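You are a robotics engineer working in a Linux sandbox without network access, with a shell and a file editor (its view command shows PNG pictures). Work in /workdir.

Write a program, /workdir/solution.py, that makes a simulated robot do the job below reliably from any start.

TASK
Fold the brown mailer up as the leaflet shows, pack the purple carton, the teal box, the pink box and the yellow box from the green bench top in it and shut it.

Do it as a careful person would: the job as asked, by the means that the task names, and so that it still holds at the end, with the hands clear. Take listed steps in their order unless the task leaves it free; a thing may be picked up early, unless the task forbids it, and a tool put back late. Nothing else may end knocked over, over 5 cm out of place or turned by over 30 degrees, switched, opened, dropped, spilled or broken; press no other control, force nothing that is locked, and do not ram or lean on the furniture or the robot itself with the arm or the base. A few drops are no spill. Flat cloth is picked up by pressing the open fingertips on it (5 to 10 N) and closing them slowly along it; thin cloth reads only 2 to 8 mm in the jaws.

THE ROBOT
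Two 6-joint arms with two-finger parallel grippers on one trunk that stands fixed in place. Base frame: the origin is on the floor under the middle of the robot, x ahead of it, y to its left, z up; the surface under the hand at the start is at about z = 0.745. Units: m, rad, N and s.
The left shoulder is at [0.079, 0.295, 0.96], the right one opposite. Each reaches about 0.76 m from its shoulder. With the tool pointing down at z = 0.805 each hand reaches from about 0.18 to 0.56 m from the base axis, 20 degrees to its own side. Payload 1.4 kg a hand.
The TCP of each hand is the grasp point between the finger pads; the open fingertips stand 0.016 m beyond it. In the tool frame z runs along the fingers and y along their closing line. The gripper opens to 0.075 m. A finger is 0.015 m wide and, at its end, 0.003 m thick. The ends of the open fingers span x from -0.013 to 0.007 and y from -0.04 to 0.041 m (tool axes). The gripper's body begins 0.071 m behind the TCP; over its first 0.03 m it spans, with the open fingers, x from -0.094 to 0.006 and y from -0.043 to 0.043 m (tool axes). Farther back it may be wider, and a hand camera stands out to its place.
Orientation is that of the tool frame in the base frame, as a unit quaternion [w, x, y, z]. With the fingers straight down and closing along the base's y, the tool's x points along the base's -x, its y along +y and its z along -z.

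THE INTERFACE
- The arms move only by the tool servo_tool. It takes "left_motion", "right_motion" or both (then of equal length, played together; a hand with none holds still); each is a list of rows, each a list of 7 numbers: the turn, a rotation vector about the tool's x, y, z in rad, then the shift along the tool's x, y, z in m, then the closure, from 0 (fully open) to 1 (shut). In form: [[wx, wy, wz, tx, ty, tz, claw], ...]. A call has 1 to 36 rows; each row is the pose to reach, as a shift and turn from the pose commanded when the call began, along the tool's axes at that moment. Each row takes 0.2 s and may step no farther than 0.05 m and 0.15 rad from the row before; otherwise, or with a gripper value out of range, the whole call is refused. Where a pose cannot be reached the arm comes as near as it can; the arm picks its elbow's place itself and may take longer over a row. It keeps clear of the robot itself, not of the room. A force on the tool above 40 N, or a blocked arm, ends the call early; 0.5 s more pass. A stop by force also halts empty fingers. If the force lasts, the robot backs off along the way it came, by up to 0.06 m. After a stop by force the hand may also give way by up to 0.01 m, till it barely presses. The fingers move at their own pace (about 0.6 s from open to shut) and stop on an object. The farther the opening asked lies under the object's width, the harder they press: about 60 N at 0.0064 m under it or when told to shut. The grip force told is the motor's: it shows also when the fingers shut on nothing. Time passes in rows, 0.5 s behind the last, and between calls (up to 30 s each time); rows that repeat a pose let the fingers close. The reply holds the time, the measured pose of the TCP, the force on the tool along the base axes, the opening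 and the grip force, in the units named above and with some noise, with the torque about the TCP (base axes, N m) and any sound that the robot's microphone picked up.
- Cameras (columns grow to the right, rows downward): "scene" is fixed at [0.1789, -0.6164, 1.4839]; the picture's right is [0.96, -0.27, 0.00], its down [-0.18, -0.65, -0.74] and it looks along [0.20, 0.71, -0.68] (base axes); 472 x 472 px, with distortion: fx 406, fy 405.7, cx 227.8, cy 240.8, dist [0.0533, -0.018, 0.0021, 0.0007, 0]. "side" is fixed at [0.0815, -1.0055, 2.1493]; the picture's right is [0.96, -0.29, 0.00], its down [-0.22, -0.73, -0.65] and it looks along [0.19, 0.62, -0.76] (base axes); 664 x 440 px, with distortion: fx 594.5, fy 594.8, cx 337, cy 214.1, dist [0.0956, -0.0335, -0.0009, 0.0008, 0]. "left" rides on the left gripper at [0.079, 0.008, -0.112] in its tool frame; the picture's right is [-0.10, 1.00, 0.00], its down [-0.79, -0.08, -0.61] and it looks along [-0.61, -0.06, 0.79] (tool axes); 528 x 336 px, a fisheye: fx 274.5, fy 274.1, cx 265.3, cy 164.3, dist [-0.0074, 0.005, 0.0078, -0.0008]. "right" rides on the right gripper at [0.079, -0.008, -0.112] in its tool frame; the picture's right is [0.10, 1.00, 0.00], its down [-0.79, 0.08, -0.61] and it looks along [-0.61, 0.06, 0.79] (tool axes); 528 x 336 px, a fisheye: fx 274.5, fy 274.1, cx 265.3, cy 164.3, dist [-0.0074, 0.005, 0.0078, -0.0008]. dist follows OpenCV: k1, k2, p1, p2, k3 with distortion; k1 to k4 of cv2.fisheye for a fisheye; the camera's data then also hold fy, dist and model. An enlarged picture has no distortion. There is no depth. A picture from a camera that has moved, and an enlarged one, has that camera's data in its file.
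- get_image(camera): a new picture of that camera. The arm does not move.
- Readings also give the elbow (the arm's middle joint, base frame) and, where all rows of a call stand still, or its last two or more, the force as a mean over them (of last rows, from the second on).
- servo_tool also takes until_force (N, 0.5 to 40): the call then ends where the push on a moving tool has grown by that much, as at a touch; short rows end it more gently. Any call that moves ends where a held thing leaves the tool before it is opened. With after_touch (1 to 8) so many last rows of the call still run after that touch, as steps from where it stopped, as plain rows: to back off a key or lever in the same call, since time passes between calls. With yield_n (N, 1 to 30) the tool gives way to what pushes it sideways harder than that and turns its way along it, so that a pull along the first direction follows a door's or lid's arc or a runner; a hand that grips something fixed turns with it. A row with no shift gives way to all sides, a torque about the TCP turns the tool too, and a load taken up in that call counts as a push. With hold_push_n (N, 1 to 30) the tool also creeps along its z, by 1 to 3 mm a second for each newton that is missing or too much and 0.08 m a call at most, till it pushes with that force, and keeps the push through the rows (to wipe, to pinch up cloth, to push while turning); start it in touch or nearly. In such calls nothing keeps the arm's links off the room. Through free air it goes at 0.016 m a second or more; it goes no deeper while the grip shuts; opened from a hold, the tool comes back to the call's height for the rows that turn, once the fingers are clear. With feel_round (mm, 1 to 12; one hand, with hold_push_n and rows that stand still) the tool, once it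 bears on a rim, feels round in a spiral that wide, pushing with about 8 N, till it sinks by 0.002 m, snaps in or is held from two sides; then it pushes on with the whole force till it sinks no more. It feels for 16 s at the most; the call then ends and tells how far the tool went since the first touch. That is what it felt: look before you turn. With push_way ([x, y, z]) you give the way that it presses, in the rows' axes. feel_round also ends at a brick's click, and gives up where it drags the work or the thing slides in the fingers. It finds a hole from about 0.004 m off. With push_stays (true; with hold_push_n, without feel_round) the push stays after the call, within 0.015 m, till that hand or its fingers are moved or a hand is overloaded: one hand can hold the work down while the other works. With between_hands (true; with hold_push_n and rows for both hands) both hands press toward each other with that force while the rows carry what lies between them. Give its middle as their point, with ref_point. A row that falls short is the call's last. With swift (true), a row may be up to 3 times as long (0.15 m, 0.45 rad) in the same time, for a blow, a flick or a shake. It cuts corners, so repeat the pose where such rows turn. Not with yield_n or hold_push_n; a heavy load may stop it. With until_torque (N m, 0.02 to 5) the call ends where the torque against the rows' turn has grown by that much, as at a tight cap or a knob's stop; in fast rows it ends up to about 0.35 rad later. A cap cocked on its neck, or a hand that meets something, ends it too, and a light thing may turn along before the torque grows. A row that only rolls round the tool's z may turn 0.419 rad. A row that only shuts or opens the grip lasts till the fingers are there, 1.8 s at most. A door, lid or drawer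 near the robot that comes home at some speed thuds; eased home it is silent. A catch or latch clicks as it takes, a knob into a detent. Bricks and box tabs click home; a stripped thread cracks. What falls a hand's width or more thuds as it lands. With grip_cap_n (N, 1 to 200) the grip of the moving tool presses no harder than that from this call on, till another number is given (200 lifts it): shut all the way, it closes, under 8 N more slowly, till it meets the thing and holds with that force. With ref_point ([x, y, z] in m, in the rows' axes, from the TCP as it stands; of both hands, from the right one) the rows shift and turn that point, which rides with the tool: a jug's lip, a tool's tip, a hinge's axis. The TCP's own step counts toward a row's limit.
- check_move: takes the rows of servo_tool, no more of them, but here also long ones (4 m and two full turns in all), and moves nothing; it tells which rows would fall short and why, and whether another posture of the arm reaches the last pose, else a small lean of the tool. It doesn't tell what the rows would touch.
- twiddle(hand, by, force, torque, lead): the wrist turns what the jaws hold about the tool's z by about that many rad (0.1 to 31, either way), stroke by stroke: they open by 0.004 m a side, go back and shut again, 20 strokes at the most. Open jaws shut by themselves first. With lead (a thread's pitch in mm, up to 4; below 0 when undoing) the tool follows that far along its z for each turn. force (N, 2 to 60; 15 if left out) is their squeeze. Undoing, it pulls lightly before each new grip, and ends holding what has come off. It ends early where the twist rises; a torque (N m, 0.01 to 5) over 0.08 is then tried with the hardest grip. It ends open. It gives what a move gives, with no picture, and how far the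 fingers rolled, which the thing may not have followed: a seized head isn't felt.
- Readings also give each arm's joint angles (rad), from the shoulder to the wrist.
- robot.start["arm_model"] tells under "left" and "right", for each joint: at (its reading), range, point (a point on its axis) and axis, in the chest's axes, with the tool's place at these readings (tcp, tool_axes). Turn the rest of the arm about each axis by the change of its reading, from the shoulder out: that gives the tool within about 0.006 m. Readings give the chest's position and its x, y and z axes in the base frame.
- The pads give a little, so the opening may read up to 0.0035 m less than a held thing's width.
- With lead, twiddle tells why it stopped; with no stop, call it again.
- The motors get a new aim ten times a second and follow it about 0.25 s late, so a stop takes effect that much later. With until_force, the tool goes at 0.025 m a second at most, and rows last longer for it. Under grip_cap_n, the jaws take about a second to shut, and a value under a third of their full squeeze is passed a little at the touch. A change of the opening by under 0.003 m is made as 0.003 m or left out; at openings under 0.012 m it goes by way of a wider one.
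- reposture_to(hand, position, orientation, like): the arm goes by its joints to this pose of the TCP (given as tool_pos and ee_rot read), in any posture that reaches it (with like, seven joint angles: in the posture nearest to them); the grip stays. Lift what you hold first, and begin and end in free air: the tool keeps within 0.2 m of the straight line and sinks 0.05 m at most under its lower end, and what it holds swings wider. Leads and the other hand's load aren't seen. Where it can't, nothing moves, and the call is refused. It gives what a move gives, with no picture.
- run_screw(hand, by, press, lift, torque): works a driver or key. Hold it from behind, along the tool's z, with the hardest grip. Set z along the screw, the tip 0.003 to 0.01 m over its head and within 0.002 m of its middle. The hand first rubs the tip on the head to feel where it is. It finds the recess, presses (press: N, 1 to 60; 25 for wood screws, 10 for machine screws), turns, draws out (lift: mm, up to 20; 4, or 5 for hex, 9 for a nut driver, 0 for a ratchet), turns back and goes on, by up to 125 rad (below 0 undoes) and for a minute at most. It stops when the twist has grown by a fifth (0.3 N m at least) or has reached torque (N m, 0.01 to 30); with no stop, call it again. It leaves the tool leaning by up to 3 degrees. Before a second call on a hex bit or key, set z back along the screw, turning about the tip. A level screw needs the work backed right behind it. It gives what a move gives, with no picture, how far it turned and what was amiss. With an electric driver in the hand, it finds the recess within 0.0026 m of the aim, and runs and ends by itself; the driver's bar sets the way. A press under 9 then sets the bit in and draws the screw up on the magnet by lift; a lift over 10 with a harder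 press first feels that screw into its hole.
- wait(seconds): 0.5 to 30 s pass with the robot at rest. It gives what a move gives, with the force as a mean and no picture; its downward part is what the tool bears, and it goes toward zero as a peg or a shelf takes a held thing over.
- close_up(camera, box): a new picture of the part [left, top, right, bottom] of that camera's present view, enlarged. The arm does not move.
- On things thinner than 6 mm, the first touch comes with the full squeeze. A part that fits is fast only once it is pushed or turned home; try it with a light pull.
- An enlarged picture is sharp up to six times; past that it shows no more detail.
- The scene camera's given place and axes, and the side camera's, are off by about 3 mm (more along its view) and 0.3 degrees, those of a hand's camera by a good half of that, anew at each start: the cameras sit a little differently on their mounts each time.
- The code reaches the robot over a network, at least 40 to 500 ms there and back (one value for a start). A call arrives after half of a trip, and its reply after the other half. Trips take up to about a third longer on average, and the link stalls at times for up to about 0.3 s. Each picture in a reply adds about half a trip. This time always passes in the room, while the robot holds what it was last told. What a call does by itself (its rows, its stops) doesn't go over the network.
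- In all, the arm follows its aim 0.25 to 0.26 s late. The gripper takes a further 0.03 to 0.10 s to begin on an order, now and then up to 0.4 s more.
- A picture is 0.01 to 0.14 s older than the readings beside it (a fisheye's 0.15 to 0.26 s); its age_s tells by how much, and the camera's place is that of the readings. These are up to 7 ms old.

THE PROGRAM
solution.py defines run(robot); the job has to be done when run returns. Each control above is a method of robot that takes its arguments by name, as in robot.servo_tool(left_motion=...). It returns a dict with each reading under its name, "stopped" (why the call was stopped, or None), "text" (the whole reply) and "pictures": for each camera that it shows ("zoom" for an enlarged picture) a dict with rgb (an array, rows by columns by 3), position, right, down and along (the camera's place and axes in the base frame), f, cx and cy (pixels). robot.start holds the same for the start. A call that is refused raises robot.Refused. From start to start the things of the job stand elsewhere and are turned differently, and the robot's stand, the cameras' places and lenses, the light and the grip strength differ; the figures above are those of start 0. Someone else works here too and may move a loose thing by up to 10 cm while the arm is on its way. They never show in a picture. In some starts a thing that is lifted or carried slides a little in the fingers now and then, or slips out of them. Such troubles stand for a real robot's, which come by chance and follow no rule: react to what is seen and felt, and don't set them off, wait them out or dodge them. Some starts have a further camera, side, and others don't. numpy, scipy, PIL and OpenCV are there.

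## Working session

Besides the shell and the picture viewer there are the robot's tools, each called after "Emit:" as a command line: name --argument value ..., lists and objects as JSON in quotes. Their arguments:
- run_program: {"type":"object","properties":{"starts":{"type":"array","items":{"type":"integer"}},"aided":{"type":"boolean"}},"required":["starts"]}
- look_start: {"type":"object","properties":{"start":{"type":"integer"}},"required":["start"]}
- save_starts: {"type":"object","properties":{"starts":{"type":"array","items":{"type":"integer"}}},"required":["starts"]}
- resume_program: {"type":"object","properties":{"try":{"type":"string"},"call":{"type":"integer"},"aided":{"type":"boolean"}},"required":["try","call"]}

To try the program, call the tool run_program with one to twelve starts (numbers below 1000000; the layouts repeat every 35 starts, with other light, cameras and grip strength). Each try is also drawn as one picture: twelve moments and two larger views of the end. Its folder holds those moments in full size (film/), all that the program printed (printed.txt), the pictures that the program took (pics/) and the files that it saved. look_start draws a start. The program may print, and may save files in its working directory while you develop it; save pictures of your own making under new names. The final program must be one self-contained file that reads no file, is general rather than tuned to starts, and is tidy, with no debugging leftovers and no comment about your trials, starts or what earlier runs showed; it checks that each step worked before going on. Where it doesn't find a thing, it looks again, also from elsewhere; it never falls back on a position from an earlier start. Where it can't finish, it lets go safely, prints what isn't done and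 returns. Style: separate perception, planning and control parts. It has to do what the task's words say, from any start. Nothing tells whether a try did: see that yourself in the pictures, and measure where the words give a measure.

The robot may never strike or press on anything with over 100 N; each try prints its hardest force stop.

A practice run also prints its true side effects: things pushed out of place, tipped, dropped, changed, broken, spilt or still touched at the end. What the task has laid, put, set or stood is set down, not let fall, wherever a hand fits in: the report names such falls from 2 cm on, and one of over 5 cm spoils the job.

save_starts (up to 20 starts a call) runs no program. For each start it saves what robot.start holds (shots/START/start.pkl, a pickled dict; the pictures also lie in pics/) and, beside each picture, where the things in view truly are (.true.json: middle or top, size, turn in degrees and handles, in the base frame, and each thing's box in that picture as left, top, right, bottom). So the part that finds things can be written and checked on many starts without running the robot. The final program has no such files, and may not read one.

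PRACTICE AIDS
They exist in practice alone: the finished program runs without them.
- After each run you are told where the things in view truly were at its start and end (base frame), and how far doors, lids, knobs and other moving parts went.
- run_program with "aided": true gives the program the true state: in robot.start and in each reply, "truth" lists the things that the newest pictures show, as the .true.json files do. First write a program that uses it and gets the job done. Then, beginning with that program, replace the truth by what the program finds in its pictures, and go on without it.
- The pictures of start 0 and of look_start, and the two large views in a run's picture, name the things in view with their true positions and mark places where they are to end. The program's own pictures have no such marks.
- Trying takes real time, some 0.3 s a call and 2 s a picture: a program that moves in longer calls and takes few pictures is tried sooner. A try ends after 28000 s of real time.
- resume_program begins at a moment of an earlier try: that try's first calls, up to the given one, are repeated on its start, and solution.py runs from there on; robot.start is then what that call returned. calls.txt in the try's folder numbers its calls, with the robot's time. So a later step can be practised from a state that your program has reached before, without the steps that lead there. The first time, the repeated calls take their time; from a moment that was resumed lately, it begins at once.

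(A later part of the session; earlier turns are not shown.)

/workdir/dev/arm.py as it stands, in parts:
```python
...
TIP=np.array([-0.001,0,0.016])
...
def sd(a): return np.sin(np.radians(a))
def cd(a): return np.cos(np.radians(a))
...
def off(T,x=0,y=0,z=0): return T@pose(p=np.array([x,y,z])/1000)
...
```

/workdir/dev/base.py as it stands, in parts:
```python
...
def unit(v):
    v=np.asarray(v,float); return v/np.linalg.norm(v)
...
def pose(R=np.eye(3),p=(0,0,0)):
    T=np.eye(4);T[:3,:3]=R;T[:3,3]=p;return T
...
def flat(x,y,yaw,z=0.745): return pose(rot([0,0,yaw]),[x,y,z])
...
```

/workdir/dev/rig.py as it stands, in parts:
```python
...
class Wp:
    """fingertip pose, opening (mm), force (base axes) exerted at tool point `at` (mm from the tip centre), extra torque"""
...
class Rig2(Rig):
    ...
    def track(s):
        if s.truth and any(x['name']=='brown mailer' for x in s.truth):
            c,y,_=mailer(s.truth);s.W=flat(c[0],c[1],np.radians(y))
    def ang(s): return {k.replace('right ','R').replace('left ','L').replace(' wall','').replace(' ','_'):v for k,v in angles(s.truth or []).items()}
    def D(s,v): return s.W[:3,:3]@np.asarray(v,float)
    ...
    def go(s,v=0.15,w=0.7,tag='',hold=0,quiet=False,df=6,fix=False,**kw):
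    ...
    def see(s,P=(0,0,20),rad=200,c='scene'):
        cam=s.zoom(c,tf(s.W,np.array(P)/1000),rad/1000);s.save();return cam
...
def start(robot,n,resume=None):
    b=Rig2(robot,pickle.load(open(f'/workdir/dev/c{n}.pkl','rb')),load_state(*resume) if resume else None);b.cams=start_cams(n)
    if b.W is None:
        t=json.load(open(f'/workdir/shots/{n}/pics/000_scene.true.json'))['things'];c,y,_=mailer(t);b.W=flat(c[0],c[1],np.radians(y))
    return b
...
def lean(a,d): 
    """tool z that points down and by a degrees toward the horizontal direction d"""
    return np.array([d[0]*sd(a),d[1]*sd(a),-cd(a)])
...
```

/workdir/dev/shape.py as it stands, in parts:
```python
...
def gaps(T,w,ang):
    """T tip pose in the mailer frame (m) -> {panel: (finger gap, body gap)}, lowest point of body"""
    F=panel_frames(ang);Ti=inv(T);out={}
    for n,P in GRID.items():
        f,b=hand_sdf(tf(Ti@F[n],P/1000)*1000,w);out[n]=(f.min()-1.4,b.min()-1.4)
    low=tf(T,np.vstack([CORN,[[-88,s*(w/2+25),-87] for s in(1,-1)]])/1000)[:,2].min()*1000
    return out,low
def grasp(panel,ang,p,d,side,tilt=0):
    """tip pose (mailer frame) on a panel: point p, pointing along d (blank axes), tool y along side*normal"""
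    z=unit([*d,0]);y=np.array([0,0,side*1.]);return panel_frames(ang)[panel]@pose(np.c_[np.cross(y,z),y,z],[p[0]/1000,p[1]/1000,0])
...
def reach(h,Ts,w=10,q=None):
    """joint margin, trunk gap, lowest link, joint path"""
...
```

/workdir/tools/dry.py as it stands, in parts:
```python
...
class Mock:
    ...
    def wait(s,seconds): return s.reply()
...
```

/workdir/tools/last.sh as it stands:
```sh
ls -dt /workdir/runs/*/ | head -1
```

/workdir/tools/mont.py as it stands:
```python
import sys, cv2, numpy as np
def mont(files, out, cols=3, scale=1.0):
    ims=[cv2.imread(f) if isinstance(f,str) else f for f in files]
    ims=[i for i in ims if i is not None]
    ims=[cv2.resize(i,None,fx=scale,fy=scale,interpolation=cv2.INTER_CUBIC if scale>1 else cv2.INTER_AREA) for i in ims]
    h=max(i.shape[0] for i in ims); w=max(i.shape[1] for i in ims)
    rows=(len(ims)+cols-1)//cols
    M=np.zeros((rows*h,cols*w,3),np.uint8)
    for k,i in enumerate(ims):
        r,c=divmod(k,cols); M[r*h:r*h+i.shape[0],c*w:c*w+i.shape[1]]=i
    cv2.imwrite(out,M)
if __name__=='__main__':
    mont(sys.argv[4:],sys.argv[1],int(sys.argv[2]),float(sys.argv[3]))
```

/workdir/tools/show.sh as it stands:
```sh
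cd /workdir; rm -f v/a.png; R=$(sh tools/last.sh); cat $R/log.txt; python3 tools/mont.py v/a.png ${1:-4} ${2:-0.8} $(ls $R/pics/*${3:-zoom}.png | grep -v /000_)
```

```bash
cd /workdir; cat > solution.py <<'E'
import sys; sys.path.insert(0,'/workdir/dev')
from shape import *
RESUME=('029_start24',11)
@guarded
def run(robot):
    b=start(robot,24,RESUME);d=(-sd(20),cd(20))
    def Gp(t,w,N=0,back=0,dy=0):
        T=b.W@pose(p=[0,dy/1000,0])@off(grasp('front',{'front':t},(70,-107),d,-1),z=-back);p=Wp(T,w)
        if N:
            c=tf(b.W@pose(p=[0,dy/1000,0]),[.07,-.059,0]);Fv=np.array([0,0,-N]);p.wr=np.r_[Fv,np.cross(c-tf(T,-TIP),Fv)+b.D((-.2,0,0))*min(N/4,1)]
        return p
    def Ap(w,back):
        T=grasp('front',{'front':45},(70,-107),d,-1);T[:3,3]=np.array([70,-59-48*cd(15),1.4+48*sd(15)+3])/1000
        T[:3,3]+=np.array([.2,-1,.27])*back/1000;return Wp(b.W@T,w)
    a=Ap(24,30);up=Wp(pose(p=[0,0,.04])@a.T,24)
    b.go(right=[b.T([60,-95,50],lean(0,(0,1)),(1,0,0),75),up]);b.go(right=[a,Ap(24,0)],v=.04,hold=1,tag='around');b.see((70,-110,20),70)
    b.go(right=Ap(0,0),hold=4,grip_cap_n=30,tag='grip');b.see((70,-110,20),70)
    def bend(t0,t1,wait,back,dy=0):
        b.track();ts=np.linspace(t0,t1,int((t1-t0)/8)+2)
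        b.go(right=[Gp(t,0,5,dy=dy*(t-t0)/(t1-t0)) for t in ts],v=.06,w=.5,hold=1,tag=f'to {t1}');b.track()
        if wait: b.go(right=Gp(t1,0,5),hold=wait*5,tag='held')
        b.go(right=[Gp(t1-10,0,3),Gp(t1-20,40,0)]+[Gp(t,60) for t in np.linspace(t1-20,back,3)],v=.06,w=.5,hold=3,tag='open');b.track()
        t=max(40,b.ang().get('front',back));b.go(right=[Gp(t,50),Gp(t,0)],hold=4,tag='regrip');return t
    t=bend(45,70,0,40);t=bend(t,70,7,45);t=bend(t,100,0,55);t=bend(t,100,7,60);t=bend(t,130,0,75,-90);t=bend(t,130,7,85);b.see((30,-60,30),130)
E
python3 tools/dry.py 24
```

```text
!! body around right -18
!! reach to 130 right 0.0674 [ 0.44  1.41  0.32  1.54  1.04 -1.21]
!! reach to 130 right 0.0674 [ 0.44  1.41  0.32  1.54  1.04 -1.21]
```

```bash
cd /workdir; sed -i 's/d=(-sd(20),cd(20))/d=(-sd(30),cd(30))/; s/a=Ap(24,30)/a=Ap(24,24)/; s/tag=f.to {t1}.);b.track()/tag=f"to {t1}");b.W=b.W@pose(p=[0,dy\/1000,0]);b.track()/; s/(70,-107)/(80,-107)/g; s/\[70,-59-48/[80,-59-48/' solution.py; python3 tools/dry.py 24
```

```text
!! body around right -7
!! body grip right 0
#37 regrip r(80 -63 49) e(0 -0 -0) r(-0 0 -0) F(0.0 -0.0 0.0) R(0 0 0) w0.0 
```

Emit:
resume_program --try "029_start24" --call 11 --aided true

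```text
start 24: the program ran to its end; ended at 123 s after 22 calls; force stops 0; side effects: post box front is still touched; picture: runs/031_start24/film.png
truly, at the start (base frame, m): brown mailer middle [0.458, -0.006, 0.746], turned -87.0 degrees; purple carton middle [0.341, -0.218, 0.759], turned -82.0 degrees; brown mailer inside top [0.462, -0.006, 0.748], turned -87.0 degrees; teal box middle [0.63, -0.205, 0.753], turned -29.0 degrees; pink box middle [0.526, 0.39, 0.753], turned -1.0 degrees; yellow box middle [0.625, 0.235, 0.753], turned 108.0 degrees; brown mailer right front ear middle [0.373, -0.132, 0.746], turned to -0.0 degrees (shut 90.0, open 0.0); brown mailer front wall middle [0.366, -0.011, 0.746], turned to 0.0 degrees (shut 90.0, open 0.0); brown mailer right outer wall middle [0.465, -0.139, 0.746], turned to -0.0 degrees (shut 90.0, open 0.0); brown mailer right wall top middle [0.467, -0.176, 0.746], turned to 0.0 degrees (shut 90.0, open 0.0); brown mailer left front ear middle [0.36, 0.11, 0.746], turned to -0.0 degrees (shut 90.0, open 0.0); brown mailer right inner wall middle [0.469, -0.213, 0.746], turned to 0.0 degrees (shut 90.0, open 0.0); brown mailer left outer wall middle [0.451, 0.126, 0.746], turned to -0.0 degrees (shut 90.0, open 0.0); brown mailer right back ear middle [0.556, -0.123, 0.746], turned to 0.0 degrees (shut 90.0, open 0.0); brown mailer back wall middle [0.551, -0.001, 0.746], turned to -0.0 degrees (shut 90.0, open 0.0); brown mailer left inner wall middle [0.447, 0.2, 0.746], turned to 0.0 degrees (shut 90.0, open 0.0)
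truly, at the end (base frame, m): brown mailer middle [0.427, -0.007, 0.747], turned -81.0 degrees; purple carton middle [0.324, -0.222, 0.759], turned -83.0 degrees; brown mailer inside top [0.431, -0.007, 0.748], turned -81.0 degrees; teal box middle [0.63, -0.205, 0.753], turned -29.0 degrees; pink box middle [0.526, 0.39, 0.753], turned -1.0 degrees; yellow box middle [0.625, 0.235, 0.753], turned 108.0 degrees; brown mailer right front ear middle [0.375, -0.139, 0.777], turned to -0.1 degrees (shut 90.0, open 0.0); brown mailer front wall middle [0.355, -0.019, 0.778], turned to 65.9 degrees (shut 90.0, open 0.0); brown mailer right outer wall middle [0.448, -0.138, 0.747], turned to 0.0 degrees (shut 90.0, open 0.0); brown mailer right wall top middle [0.454, -0.175, 0.747], turned to -0.0 degrees (shut 90.0, open 0.0); brown mailer right inner wall middle [0.46, -0.211, 0.747], turned to -0.0 degrees (shut 90.0, open 0.0); brown mailer right back ear middle [0.537, -0.112, 0.747], turned to 0.7 degrees (shut 90.0, open 0.0); brown mailer left inner wall middle [0.393, 0.196, 0.747], turned to 0.0 degrees (shut 90.0, open 0.0); brown mailer left wall top middle [0.399, 0.16, 0.747], turned to 0.0 degrees (shut 90.0, open 0.0); brown mailer left outer wall middle [0.405, 0.123, 0.747], turned to -0.0 degrees (shut 90.0, open 0.0); brown mailer left back ear middle [0.497, 0.127, 0.747], turned to 0.2 degrees (shut 90.0, open 0.0)
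truly, parts that move: brown mailer right front ear turns from 90 (shut) to 0 (open) degrees: -0 at the start, -0.4 to 1.1 on the way, -0.1 at the end; brown mailer front wall turns from 90 (shut) to 0 (open) degrees: 0 at the start, 0 to 126.3 on the way, 65.9 at the end; brown mailer right outer wall turns from 90 (shut) to 0 (open) degrees: -0 at the start, -0 to 0.6 on the way, 0 at the end; brown mailer right wall top turns from 90 (shut) to 0 (open) degrees: 0 at the start, -0.1 to 0 on the way, -0 at the end; brown mailer left front ear turns from 90 (shut) to 0 (open) degrees: -0 at the start, -0 to -0 on the way, -0 at the end; brown mailer right inner wall turns from 90 (shut) to 0 (open) degrees: 0 at the start, 0 to 0 on the way, -0 at the end; brown mailer left outer wall turns from 90 (shut) to 0 (open) degrees: -0 at the start, -0 to 0.1 on the way, -0 at the end; brown mailer right back ear turns from 90 (shut) to 0 (open) degrees: 0 at the start, 0 to 0.7 on the way, 0.7 at the end
```

```bash
cd /workdir; sh tools/show.sh 3 0.8
```

```text
#12  r(95 -135 50) e(11 -6 -13) r(-2 -3 -1) F(-1.7 1.3 -0.4) R(-1 0 4) w45.1 | [0.457, -0.007, 0.747] -87.0 0 front=15.3
!! body around right -7
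#13 around r(77 -104 16) e(-3 1 -1) r(-0 0 0) F(1.7 -2.7 2.5) R(1 -3 4) w24.0 | [0.459, -0.006, 0.747] -87.0 0 front=15.3
!! body grip right 0
#15 grip r(66 -88 34) e(-14 17 17) r(5 2 1) F(3.0 -5.6 0.6) R(0 -2 3) w3.3 | [0.473, 0.002, 0.746] -87.0 0 front=35.8
#17 to 70 r(73 -75 50) e(-7 -0 3) r(-1 2 1) F(0.8 0.3 -7.2) R(3 -6 8) w2.9 | [0.478, 0.002, 0.746] -87.0 0 front=67.9
#18 open r(84 -103 28) e(4 -7 -4) r(-1 -1 0) F(-2.1 5.3 -3.1) R(-0 -0 5) w59.8 | [0.482, -0.001, 0.747] -85.0 0 front=28.9
#19 regrip r(80 -98 36) e(0 -2 4) r(1 0 1) F(-2.3 6.0 -5.2) R(1 -2 4) w2.6 | [0.483, 0.002, 0.747] -85.0 0 front=38.4 Rfront_ear=1.0
#20 to 70 r(78 -75 47) e(-2 0 0) r(-1 1 -1) F(0.6 -0.8 -5.7) R(1 -4 6) w2.9 | [0.488, 0.006, 0.746] -86.0 0 front=68.7 Rfront_ear=1.1
#21 held r(79 -77 47) e(-1 -1 1) r(-1 1 -0) F(0.1 -0.1 -6.6) R(5 -7 10) w2.9 | [0.49, 0.007, 0.746] -87.0 0 front=69.5 Rfront_ear=0.7
#22 open r(81 -95 33) e(1 -2 -3) r(-0 -1 0) F(-0.5 1.2 -0.7) R(1 2 4) w59.8 | [0.489, 0.005, 0.747] -86.0 0 front=30.4
#23 regrip r(81 -95 34) e(1 1 2) r(1 -0 0) F(-1.2 2.4 -2.5) R(0 2 3) w2.9 | [0.491, 0.005, 0.747] -86.0 0 front=39.1
#24 to 100 r(81 -52 46) e(1 -1 -3) r(-0 0 -0) F(0.5 -0.8 -4.5) R(0 -7 5) w2.9 | [0.491, 0.006, 0.747] -87.0 0 front=99.3
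#25 open r(82 -87 38) e(2 -1 -3) r(-0 -0 0) F(0.5 -1.2 1.0) R(0 1 4) w59.8 | [0.494, 0.003, 0.747] -85.0 0 front=48.6
#26 regrip r(83 -89 36) e(3 1 -1) r(1 -0 -0) F(-0.8 0.5 -1.6) R(-0 -1 2) w2.9 | [0.494, 0.003, 0.747] -85.0 0 front=47.7
#27 to 100 r(81 -54 44) e(1 -3 -5) r(-1 -0 -0) F(0.8 -0.9 -3.4) R(1 -8 3) w2.9 | [0.492, 0.003, 0.747] -86.0 0 front=99.5
#28 held r(80 -51 45) e(0 -0 -4) r(0 -0 0) F(0.9 -1.0 -3.5) R(-1 9 3) w2.9 | [0.493, 0.003, 0.747] -86.0 0 front=98.9
#29 open r(81 -83 43) e(1 -0 -0) r(-0 0 -0) F(-0.3 0.2 0.1) R(-2 5 -3) w59.8 | [0.49, -0.001, 0.746] -85.0 0 front=56.9
#30 regrip r(81 -84 43) e(1 1 2) r(1 -0 -0) F(-1.2 1.8 -2.4) R(-3 4 -0) w2.6 | [0.493, 0.0, 0.747] -85.0 0 front=56.3
#31 to 130 r(78 -104 39) e(-2 14 1) r(3 1 -0) F(-0.3 -2.4 -7.6) R(1 -8 7) w2.6 | [0.417, -0.006, 0.747] -85.0 0 front=126.3 Rback_ear=0.7 Router=0.6
#32 open r(80 -69 48) e(-0 2 -0) r(0 0 -0) F(0.6 -1.2 1.4) R(-1 6 -1) w59.8 | [0.423, -0.008, 0.747] -81.0 0 front=66.3 Rback_ear=0.7
#33 regrip r(81 -75 47) e(1 3 2) r(1 -0 0) F(-0.2 -0.6 0.2) R(-3 4 1) w2.6 | [0.427, -0.007, 0.747] -81.0 0 front=65.9 Rback_ear=0.7
!! reach to 130 right 0.0245 [ 0.38  1.27  0.71  1.54  0.93 -1.36]
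```

```bash
cd /workdir; cat > solution.py <<'E'
import sys; sys.path.insert(0,'/workdir/dev')
from shape import *
RESUME=('031_start24',31)
@guarded
def run(robot):
    b=start(robot,24,RESUME);d=(-sd(30),cd(30));b.track()
    def Gp(t,w,back=0): return Wp(b.W@off(grasp('front',{'front':t},(80,-107),d,-1),z=-back),w)
    def Pu(t,f,gap=0,r=52):
        u=np.array([0,-cd(t),sd(t)]);n=np.array([0,sd(t),cd(t)]);E=np.array([-20,-59,1.4])+r*u-(3+gap)*n
        return b.T(E,unit([.3,.2,-1]),(0,-1,0),0,F=f*n)
    b.go(left=[Pu(126,0,70),Pu(126,0,15)],tag='near');b.go(left=[Pu(126,0,0),Pu(128,3.5)],v=.03,hold=1,tag='on')
    b.go(right=[Gp(126,20),Gp(126,20),Gp(120,20,30)],v=.05,hold=1,tag='off');b.go(right=b.T([200,-60,150]))
    b.track()
    def arc(t0,t1,f0,f1,tag,hold=1): b.go(left=[Pu(t,f) for t,f in zip(np.linspace(t0,t1,8),np.linspace(f0,f1,8))],v=.03,hold=hold,tag=tag);b.track()
    arc(128,150,3.5,4,'150');arc(150,176,4,6,'176');b.see((0,-40,20),130)
    arc(176,140,5,3,'140');arc(140,110,3,1,'110');arc(110,70,1,0,'70')
    arc(70,130,0,3.5,'130');arc(130,176,3.5,6,'176');b.go(left=Pu(176,6),hold=35,tag='held');robot.wait(seconds=20);b.n+=1
    arc(176,140,5,3,'140');arc(140,110,3,1,'110');arc(110,70,1,0,'70');b.go(left=Pu(70,0),hold=35,tag='rest');b.see((0,-40,20),130)
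E
python3 tools/dry.py 24
```

```text
!! reach off right 0.0143 [ 0.37  1.29  0.65  1.54  0.91 -1.3 ]
!! reach off right 0.0143 [ 0.37  1.29  0.65  1.54  0.91 -1.3 ]
```

```bash
cd /workdir; sed -i 's/Gp(120,20,30)\]/Wp(pose(p=b.D((.015,.008,.014)))@Gp(118,20).T,30),Wp(pose(p=b.D((.05,-.01,.04)))@Gp(100,20).T,40)]/' solution.py; python3 tools/dry.py 24
```

```text
!! reach off right 0.0143 [ 0.37  1.29  0.65  1.54  0.91 -1.3 ]
!! reach off right 0.0143 [ 0.37  1.29  0.65  1.54  0.91 -1.3 ]
```

```bash
cd /workdir; sed -i 's/d=(-sd(30),cd(30));b.track()/d=(-sd(30),cd(30));b.W=flat(.417,-.006,np.radians(-85))/' solution.py; python3 tools/dry.py 24
```

```text
#49 rest l(-20 -79 49) e(-0 0 -0) r(0 0 0) F(-0.0 -0.1 0.3) R(0 0 0) w0.0 
```

Emit:
resume_program --try "031_start24" --call 31 --aided true

```text
start 24: the program ran to its end; ended at 197 s after 19 calls; force stops 0; side effects: none; picture: runs/032_start24/film.png
truly, at the start (base frame, m): brown mailer middle [0.458, -0.006, 0.746], turned -87.0 degrees; purple carton middle [0.341, -0.218, 0.759], turned -82.0 degrees; brown mailer inside top [0.462, -0.006, 0.748], turned -87.0 degrees; teal box middle [0.63, -0.205, 0.753], turned -29.0 degrees; pink box middle [0.526, 0.39, 0.753], turned -1.0 degrees; yellow box middle [0.625, 0.235, 0.753], turned 108.0 degrees; brown mailer right front ear middle [0.373, -0.132, 0.746], turned to -0.0 degrees (shut 90.0, open 0.0); brown mailer front wall middle [0.366, -0.011, 0.746], turned to 0.0 degrees (shut 90.0, open 0.0); brown mailer right outer wall middle [0.465, -0.139, 0.746], turned to -0.0 degrees (shut 90.0, open 0.0); brown mailer right wall top middle [0.467, -0.176, 0.746], turned to 0.0 degrees (shut 90.0, open 0.0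); brown mailer left front ear middle [0.36, 0.11, 0.746], turned to -0.0 degrees (shut 90.0, open 0.0); brown mailer right inner wall middle [0.469, -0.213, 0.746], turned to 0.0 degrees (shut 90.0, open 0.0); brown mailer left outer wall middle [0.451, 0.126, 0.746], turned to -0.0 degrees (shut 90.0, open 0.0); brown mailer right back ear middle [0.556, -0.123, 0.746], turned to 0.0 degrees (shut 90.0, open 0.0); brown mailer back wall middle [0.551, -0.001, 0.746], turned to -0.0 degrees (shut 90.0, open 0.0); brown mailer left inner wall middle [0.447, 0.2, 0.746], turned to 0.0 degrees (shut 90.0, open 0.0)
truly, at the end (base frame, m): brown mailer middle [0.501, -0.021, 0.746], turned -98.0 degrees; purple carton middle [0.337, -0.218, 0.759], turned -83.0 degrees; brown mailer inside top [0.505, -0.021, 0.748], turned -98.0 degrees; teal box middle [0.63, -0.212, 0.753], turned -25.0 degrees; pink box middle [0.526, 0.39, 0.753], turned -1.0 degrees; yellow box middle [0.625, 0.235, 0.753], turned 108.0 degrees; brown mailer front wall middle [0.447, -0.013, 0.78], turned to 96.8 degrees (shut 90.0, open 0.0); brown mailer left front ear middle [0.445, 0.103, 0.781], turned to -42.4 degrees (shut 90.0, open 0.0); brown mailer right front ear middle [0.413, -0.124, 0.781], turned to -42.4 degrees (shut 90.0, open 0.0); brown mailer left outer wall middle [0.52, 0.11, 0.747], turned to 0.0 degrees (shut 90.0, open 0.0); brown mailer left wall top middle [0.525, 0.147, 0.747], turned to 0.0 degrees (shut 90.0, open 0.0); brown mailer right outer wall middle [0.482, -0.152, 0.747], turned to 0.0 degrees (shut 90.0, open 0.0); brown mailer back wall middle [0.593, -0.034, 0.746], turned to -0.0 degrees (shut 90.0, open 0.0); brown mailer right inner wall middle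 [0.472, -0.225, 0.747], turned to -0.0 degrees (shut 90.0, open 0.0); brown mailer right wall top middle [0.477, -0.189, 0.747], turned to 0.0 degrees (shut 90.0, open 0.0); brown mailer left inner wall middle [0.53, 0.184, 0.747], turned to -0.0 degrees (shut 90.0, open 0.0)
truly, parts that move: brown mailer right front ear turns from 90 (shut) to 0 (open) degrees: -0 at the start, -74.4 to 1.1 on the way, -42.4 at the end; brown mailer front wall turns from 90 (shut) to 0 (open) degrees: 0 at the start, 0 to 161.4 on the way, 96.8 at the end; brown mailer right outer wall turns from 90 (shut) to 0 (open) degrees: -0 at the start, -0 to 0.6 on the way, 0 at the end; brown mailer right wall top turns from 90 (shut) to 0 (open) degrees: 0 at the start, -0.1 to 0 on the way, 0 at the end; brown mailer left front ear turns from 90 (shut) to 0 (open) degrees: -0 at the start, -74.4 to -0 on the way, -42.4 at the end; brown mailer right inner wall turns from 90 (shut) to 0 (open) degrees: 0 at the start, 0 to 0 on the way, -0 at the end; brown mailer left outer wall turns from 90 (shut) to 0 (open) degrees: -0 at the start, -0 to 0.1 on the way, 0 at the end; brown mailer right back ear turns from 90 (shut) to 0 (open) degrees: 0 at the start, 0 to 0.7 on the way, 0.6 at the end
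```

```bash
cd /workdir; sh tools/show.sh 3 0.8
```

```text
#32 near l(-23 -44 53) e(-3 -1 -1) r(-0 0 0) F(0.7 0.1 -0.9) R(-4 -4 0) w0.0 | [0.417, -0.006, 0.747] -85.0 0 front=126.6 Rback_ear=0.7 Router=0.6
#33 on l(-19 -31 45) e(1 -1 1) r(-0 -0 -1) F(0.1 3.2 -3.0) R(-4 -9 6) w0.0 | [0.418, -0.007, 0.747] -86.0 0 front=126.9 Rback_ear=0.7
#34 off r(131 -57 88) e(1 3 -0) r(1 0 0) F(-0.3 -0.3 -0.9) R(-2 7 -0) w39.8 | [0.455, -0.015, 0.746] -96.0 0 front=104.2 Rback_ear=0.7 Rfront_ear=-1.2
#35  r(200 -60 149) e(0 0 -1) r(0 0 1) F(0.1 -0.3 1.4) R(0 -8 -2) w39.8 | [0.457, -0.015, 0.746] -96.0 0 front=103.1 Rfront_ear=-1.2
#36 150 l(-19 -9 28) e(1 6 -2) r(2 0 -1) F(-0.9 0.7 -1.4) R(-4 -10 3) w0.0 | [0.498, -0.021, 0.746] -97.0 0 front=119.0 Rfront_ear=-1.2
#37 176 l(-18 -39 22) e(2 -31 14) r(-6 -1 -2) F(0.9 4.7 -11.3) R(-4 -13 13) w0.0 | [0.501, -0.021, 0.746] -98.0 0 front=139.3 Lfront_ear=-5.6 Rfront_ear=-5.7
#39 140 l(-23 -45 25) e(-3 -23 -13) r(-5 1 -0) F(-0.1 4.4 -1.3) R(4 9 -2) w0.0 | [0.501, -0.018, 0.746] -99.0 0 front=130.7 Lfront_ear=-1.4 Rfront_ear=-1.4
#40 110 l(-20 -45 46) e(-0 -1 -5) r(-0 0 0) F(-0.5 0.6 1.1) R(4 10 -0) w0.0 | [0.501, -0.017, 0.747] -99.0 0 front=116.1 Lfront_ear=-1.4 Rfront_ear=-1.4
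#41 70 l(-20 -79 49) e(0 1 -1) r(-0 0 1) F(0.2 0.2 -0.7) R(2 9 -1) w0.0 | [0.501, -0.016, 0.746] -99.0 0 front=88.5 Lfront_ear=-1.4 Rfront_ear=-1.4
#42 130 l(-17 -21 46) e(3 7 3) r(2 -0 -1) F(-0.5 1.9 -1.8) R(-3 -13 2) w0.0 | [0.501, -0.021, 0.746] -98.0 0 front=133.5 Lfront_ear=-1.4 Rfront_ear=-1.4
#43 176 l(-20 -15 38) e(-0 -7 30) r(-2 -1 -1) F(3.1 4.2 -15.7) R(-6 -12 16) w0.0 | [0.501, -0.021, 0.746] -98.0 0 front=143.7 Lfront_ear=-12.8 Rback_ear=0.7 Rfront_ear=-12.8
#44 held l(-19 -9 29) e(1 -2 21) r(-1 -1 -1) F(2.4 3.1 -13.9) R(-4 -7 14) w0.0 | [0.501, -0.021, 0.746] -98.0 0 front=153.4 Lfront_ear=-45.5 Rback_ear=0.6 Rfront_ear=-45.5
#46 140 l(-20 -16 31) e(-0 5 -6) r(1 0 1) F(-0.4 1.0 -0.9) R(4 11 -0) w0.0 | [0.501, -0.021, 0.746] -98.0 0 front=147.7 Lfront_ear=-43.9 Rback_ear=0.6 Rfront_ear=-43.9
#47 110 l(-22 -40 46) e(-2 4 -5) r(1 0 1) F(-0.3 -0.1 1.3) R(4 9 -1) w0.0 | [0.501, -0.021, 0.746] -98.0 0 front=119.3 Lfront_ear=-42.4 Rfront_ear=-42.4
#48 70 l(-21 -80 45) e(-1 -0 -4) r(-0 0 1) F(-0.2 -0.2 1.1) R(2 10 -1) w0.0 | [0.501, -0.021, 0.746] -98.0 0 front=96.8 Lfront_ear=-42.4 Rfront_ear=-42.4
#49 rest l(-20 -80 45) e(-0 -1 -4) r(-0 0 0) F(-0.4 -0.3 1.4) R(2 8 -2) w0.0 
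```

```bash
cd /workdir; cat > /tmp/a.py <<'E'
import sys; sys.path.insert(0,'/workdir/dev')
from shape import *
for c,y0 in((.34,.0),(.36,.0),(.35,.06)):
  W=flat(c,y0,np.radians(-90))
  for gam in (-15,0,15,30):
   for side in (1,-1):
    for key in ([(0,0,40),(30,0,25),(60,-5,10),(95,-15,0),(135,-25,10)],[(0,0,40),(30,0,35),(60,-5,30),(95,-15,25),(135,-25,25)]):
     A=[dict(zip(('back','lid','wingR'),np.array(a)+(np.array(b)-a)*s)) for a,b in zip(key,key[1:]) for s in(0,.33,.67)]+[dict(zip(('back','lid','wingR'),key[-1]))]
     Ts=[grasp('wingR',a,(126,190),(-cd(gam),-sd(gam)),side) for a in A]
     m,bd,lo,qs=reach('right',[W@T for T in Ts])
     if len(qs)>8:
      low=min(gaps(T,10,a)[1] for T,a in zip(Ts,A))
      print(c,y0,gam,side,key[-1],len(qs),round(m,2),round(bd),round(lo),'low',round(low),np.round(qs[0],2),np.round(qs[-1],2),np.round(np.abs(np.diff(qs,axis=0)).max(),2))
E
python3 /tmp/a.py
```

```text
0.34 0.0 0 1 (135, -25, 10) 9 -0.38 0 0 low -5 [0.08 1.24 0.91 0.89 0.7  0.13] [-0.02  0.64  2.22 -0.79  0.04 -0.18] 0.35
0.34 0.0 0 1 (135, -25, 25) 10 -0.31 0 0 low -19 [0.08 1.24 0.91 0.89 0.7  0.13] [ 0.05  0.48  2.72 -1.47  0.48  0.02] 0.36
0.36 0.0 0 1 (135, -25, 10) 9 -0.38 0 0 low -5 [0.08 1.39 0.61 1.05 0.7  0.13] [-0.02  0.68  2.13 -0.75  0.04 -0.17] 0.48
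0.36 0.0 0 1 (135, -25, 25) 10 -0.31 0 0 low -19 [0.08 1.39 0.61 1.05 0.7  0.13] [ 0.04  0.5   2.64 -1.41  0.48  0.02] 0.49
0.35 0.06 0 1 (135, -25, 10) 10 -0.31 0 0 low -5 [0.2  1.3  0.8  0.82 0.72 0.3 ] [ 0.14  0.75  2.26 -1.44  0.14  0.17] 0.41
0.35 0.06 0 1 (135, -25, 25) 10 -0.31 0 0 low -19 [0.2  1.3  0.8  0.82 0.72 0.3 ] [ 0.26  0.52  2.64 -1.48  0.7   0.07] 0.4
```

```bash
cd /workdir; ls; ls dev tools; wc -l dev/*.py; cat dev/base.py
```

```text
dev
pics
runs
shots
solution.py
start0
tools
v
dev:
__pycache__
arm.py
base.py
c13.pkl
c24.pkl
cal13.pkl
cal13b.pkl
model.py
rig.py
shape.py

tools:
body.py
body2.py
cal.py
cal2.py
cal3.py
cal4.py
clear.py
clear2.py
clear3.py
clear4.py
dry.py
flex.py
flex2.py
flex3.py
geo.py
last.sh
mont.py
rect.py
show.sh
stiff.py
tops.py
  117 dev/arm.py
  113 dev/base.py
   76 dev/model.py
  108 dev/rig.py
   45 dev/shape.py
  459 total
import numpy as np, cv2, json, pickle, time
from scipy.spatial.transform import Rotation as Ro
np.set_printoptions(precision=4,suppress=True,linewidth=160)
def unit(v):
    v=np.asarray(v,float); return v/np.linalg.norm(v)
def rot(v): return Ro.from_rotvec(v).as_matrix()
def rvec(R): return Ro.from_matrix(R).as_rotvec()
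def pose(R=np.eye(3),p=(0,0,0)):
    T=np.eye(4);T[:3,:3]=R;T[:3,3]=p;return T
def inv(T): return pose(T[:3,:3].T,-T[:3,:3].T@T[:3,3])
def tf(T,P): return np.asarray(P,float)@T[:3,:3].T+T[:3,3]
def flat(x,y,yaw,z=0.745): return pose(rot([0,0,yaw]),[x,y,z])
def frame(z,x):
    z=unit(z);x=np.asarray(x,float);x=unit(x-z*(x@z));return np.c_[x,np.cross(z,x),z]
def read_pose(r,h):
    w=r[h+'_ee_rot'];return pose(Ro.from_quat([*w[1:],w[0]]).as_matrix(),r[h+'_tool_pos'])
def interp(A,B,s):
    return pose(A[:3,:3]@rot(s*rvec(A[:3,:3].T@B[:3,:3])),A[:3,3]*(1-s)+B[:3,3]*s)
J=[0,1,3,4,5,6]
class Kin:
    def __init__(s,m,chest=(0,0,0.96)):
        s.P=np.array(m['point'])[J]+chest;s.A=np.array([unit(a) for a in np.array(m['axis'])[J]])
        s.q0=np.array(m['at'])[J];s.rng=np.array(m['range'])[J]
        u,_,v=np.linalg.svd(np.array(m['tool_axes']).T)
        s.T0=pose(u@v,np.array(m['tcp'])+chest)
    def chain(s,q):
        T=np.eye(4);P=[];A=[]
        for i in range(6):
            P.append(T[:3,:3]@s.P[i]+T[:3,3]);A.append(T[:3,:3]@s.A[i])
            R=cv2.Rodrigues(s.A[i]*(q[i]-s.q0[i]))[0];T=T@pose(R,s.P[i]-R@s.P[i])
        return T@s.T0,np.array(P),np.array(A)
    def fk(s,q): return s.chain(q)[0]
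    def jac(s,q):
        T,P,A=s.chain(q);return T,np.r_[np.cross(A,T[:3,3]-P).T,A.T]
    def ik(s,T,q,n=40):
        q=np.array(q,float);W=np.array([1,1,1,.2,.2,.2])
        for _ in range(n):
            F,Jm=s.jac(q);e=np.r_[T[:3,3]-F[:3,3],cv2.Rodrigues(T[:3,:3]@F[:3,:3].T)[0].ravel()]*W
            if np.linalg.norm(e)<2e-5:break
            Jm=Jm*W[:,None];d=np.linalg.solve(Jm.T@Jm+1e-4*np.eye(6),Jm.T@e)
            q=np.clip(q+d*min(1,.4/np.abs(d).max()),s.rng[:,0],s.rng[:,1])
        return q,np.linalg.norm(e)
class Cam:
    def __init__(s,p):
        s.rgb=p.get('rgb');s.f=p['f'];s.fy=p.get('fy',s.f);s.cx=p['cx'];s.cy=p['cy']
        s.dist=np.array(p.get('dist',[0]*5),float);s.model=p.get('model','radial')
        u,_,v=np.linalg.svd(np.c_[p['right'],p['down'],p['along']]);s.T=pose(u@v,p['position'])
    def proj(s,P,T=None):
        c=tf(inv(s.T if T is None else T),P);c=np.atleast_2d(c);k=s.dist
        if s.model=='fisheye':
            r=np.hypot(c[:,0],c[:,1])+1e-12;t=np.arctan2(r,c[:,2]);t2=t*t
            d=t*(1+t2*(k[0]+t2*(k[1]+t2*(k[2]+t2*k[3]))))/r;x,y=c[:,0]*d,c[:,1]*d
        else:
            z=np.maximum(c[:,2],1e-3);a,b=c[:,0]/z,c[:,1]/z;r2=np.minimum(a*a+b*b,2);g=1+r2*(k[0]+r2*(k[1]+r2*k[4]))
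            x=a*g+2*k[2]*a*b+k[3]*(r2+2*a*a);y=b*g+k[2]*(r2+2*b*b)+2*k[3]*a*b
        return np.c_[s.f*x+s.cx,s.fy*y+s.cy]
def load_cam(f):
    p=json.load(open(f.replace('.png','.json')));p['rgb']=cv2.imread(f)[:,:,::-1].copy();return Cam(p)
H=('left','right')
class Bot:
    def __init__(s,robot,state=None):
        s.r=robot;s.last=robot.start
        s.model=pickle.load(open('/workdir/shots/0/start.pkl','rb'))['arm_model']
        s.kin={h:Kin(s.model[h]) for h in H}
        s.C={h:read_pose(s.last,h) for h in H};s.g={h:(1.0 if s.last[h+'_grip_width']<0.02 else 0.0) for h in H}
        s.n=0
    def M(s,h): return read_pose(s.last,h)
    def q(s,h): return np.array(s.last[h+'_joint angles'])[J]
    def rows(s,paths,v,w):
        n=max(len(p) for p in paths.values());out={h:[] for h in paths};cur={h:(s.C[h],s.g[h]) for h in paths}
        for i in range(n):
            nxt={}
            for h,p in paths.items():
                e=p[min(i,len(p)-1)];nxt[h]=e if isinstance(e,tuple) else (e,cur[h][1])
            k=1
            for h in paths:
                D=inv(cur[h][0])@nxt[h][0];k=max(k,int(np.ceil(max(np.linalg.norm(D[:3,3])/(v*.2),np.linalg.norm(rvec(D[:3,:3]))/(w*.2))-1e-9)))
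            for j in range(1,k+1):
                for h in paths: out[h].append((interp(cur[h][0],nxt[h][0],j/k),nxt[h][1]))
            cur=nxt
        return out
    def go(s,v=0.2,w=0.7,tag='',**kw):
        paths={h:kw.pop(h) for h in H if h in kw}
        paths={h:(p if isinstance(p,list) else [p]) for h,p in paths.items()}
        R=s.rows(paths,v,w);n=len(next(iter(R.values())))
        for a in range(0,n,36):
            args={}
            for h in R:
                Ci=inv(s.C[h]);args[h+'_motion']=[[*rvec((Ci@T)[:3,:3]).tolist(),*(Ci@T)[:3,3].tolist(),float(g)] for T,g in R[h][a:a+36]]
            r=s.r.servo_tool(**args,**kw);s.last=r;s.n+=1
            for h in R:
                s.C[h],s.g[h]=R[h][min(a+36,n)-1]
            if r['stopped']:
                for h in R: s.C[h]=s.M(h)
                break
        s.log(tag,list(R))
        return r
    def log(s,tag,hs=H):
        r=s.last
        for h in hs:
            M=s.M(h);print(f"#{s.n} t={r['t']} {tag} {h} M={M[:3,3]*1000} C-M={np.round((s.C[h]-M)[:3,3]*1000,1)} dR={np.round(np.degrees(rvec(s.C[h][:3,:3]@M[:3,:3].T)),1)} F={r[h+'_wrist_force']} w={r[h+'_grip_width']} q={np.round(s.q(h),2)}",r['stopped'] or '',[ (k,v) for k,v in r.items() if 'sound' in k or 'click' in k] or '')
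    def pic(s,c):
        r=s.r.get_image(camera=c);s.n+=1;s.truth=r.get('truth');return Cam(r['pictures'][c])
    def zoom(s,c,P,rad,cam=None):
        cam=cam or s.cams[c];u=cam.proj(np.array([P]))[0];d=np.linalg.norm(cam.T[:3,3]-P);k=cam.f*rad/d
        hh,ww=cam.rgb.shape[:2];k=min(k,hh/2-1);u=np.clip(u,k,[ww-k,hh-k])
        r=s.r.close_up(camera=c,box=[int(u[0]-k),int(u[1]-k),int(u[0]+k),int(u[1]+k)]);s.n+=1;s.truth=r.get('truth');return Cam(r['pictures']['zoom'])
def start_cams(n):
    st=pickle.load(open(f'/workdir/shots/{n}/start.pkl','rb'));return {c:Cam(p) for c,p in st['pictures'].items()}
def angles(truth):
    return {t['name'].replace('brown mailer ',''):t['now'] for t in truth if 'now' in t}
def mailer(truth):
    t=[t for t in truth if t['name']=='brown mailer'][0];return t['centre'],t['yaw'],t['tilt']
```

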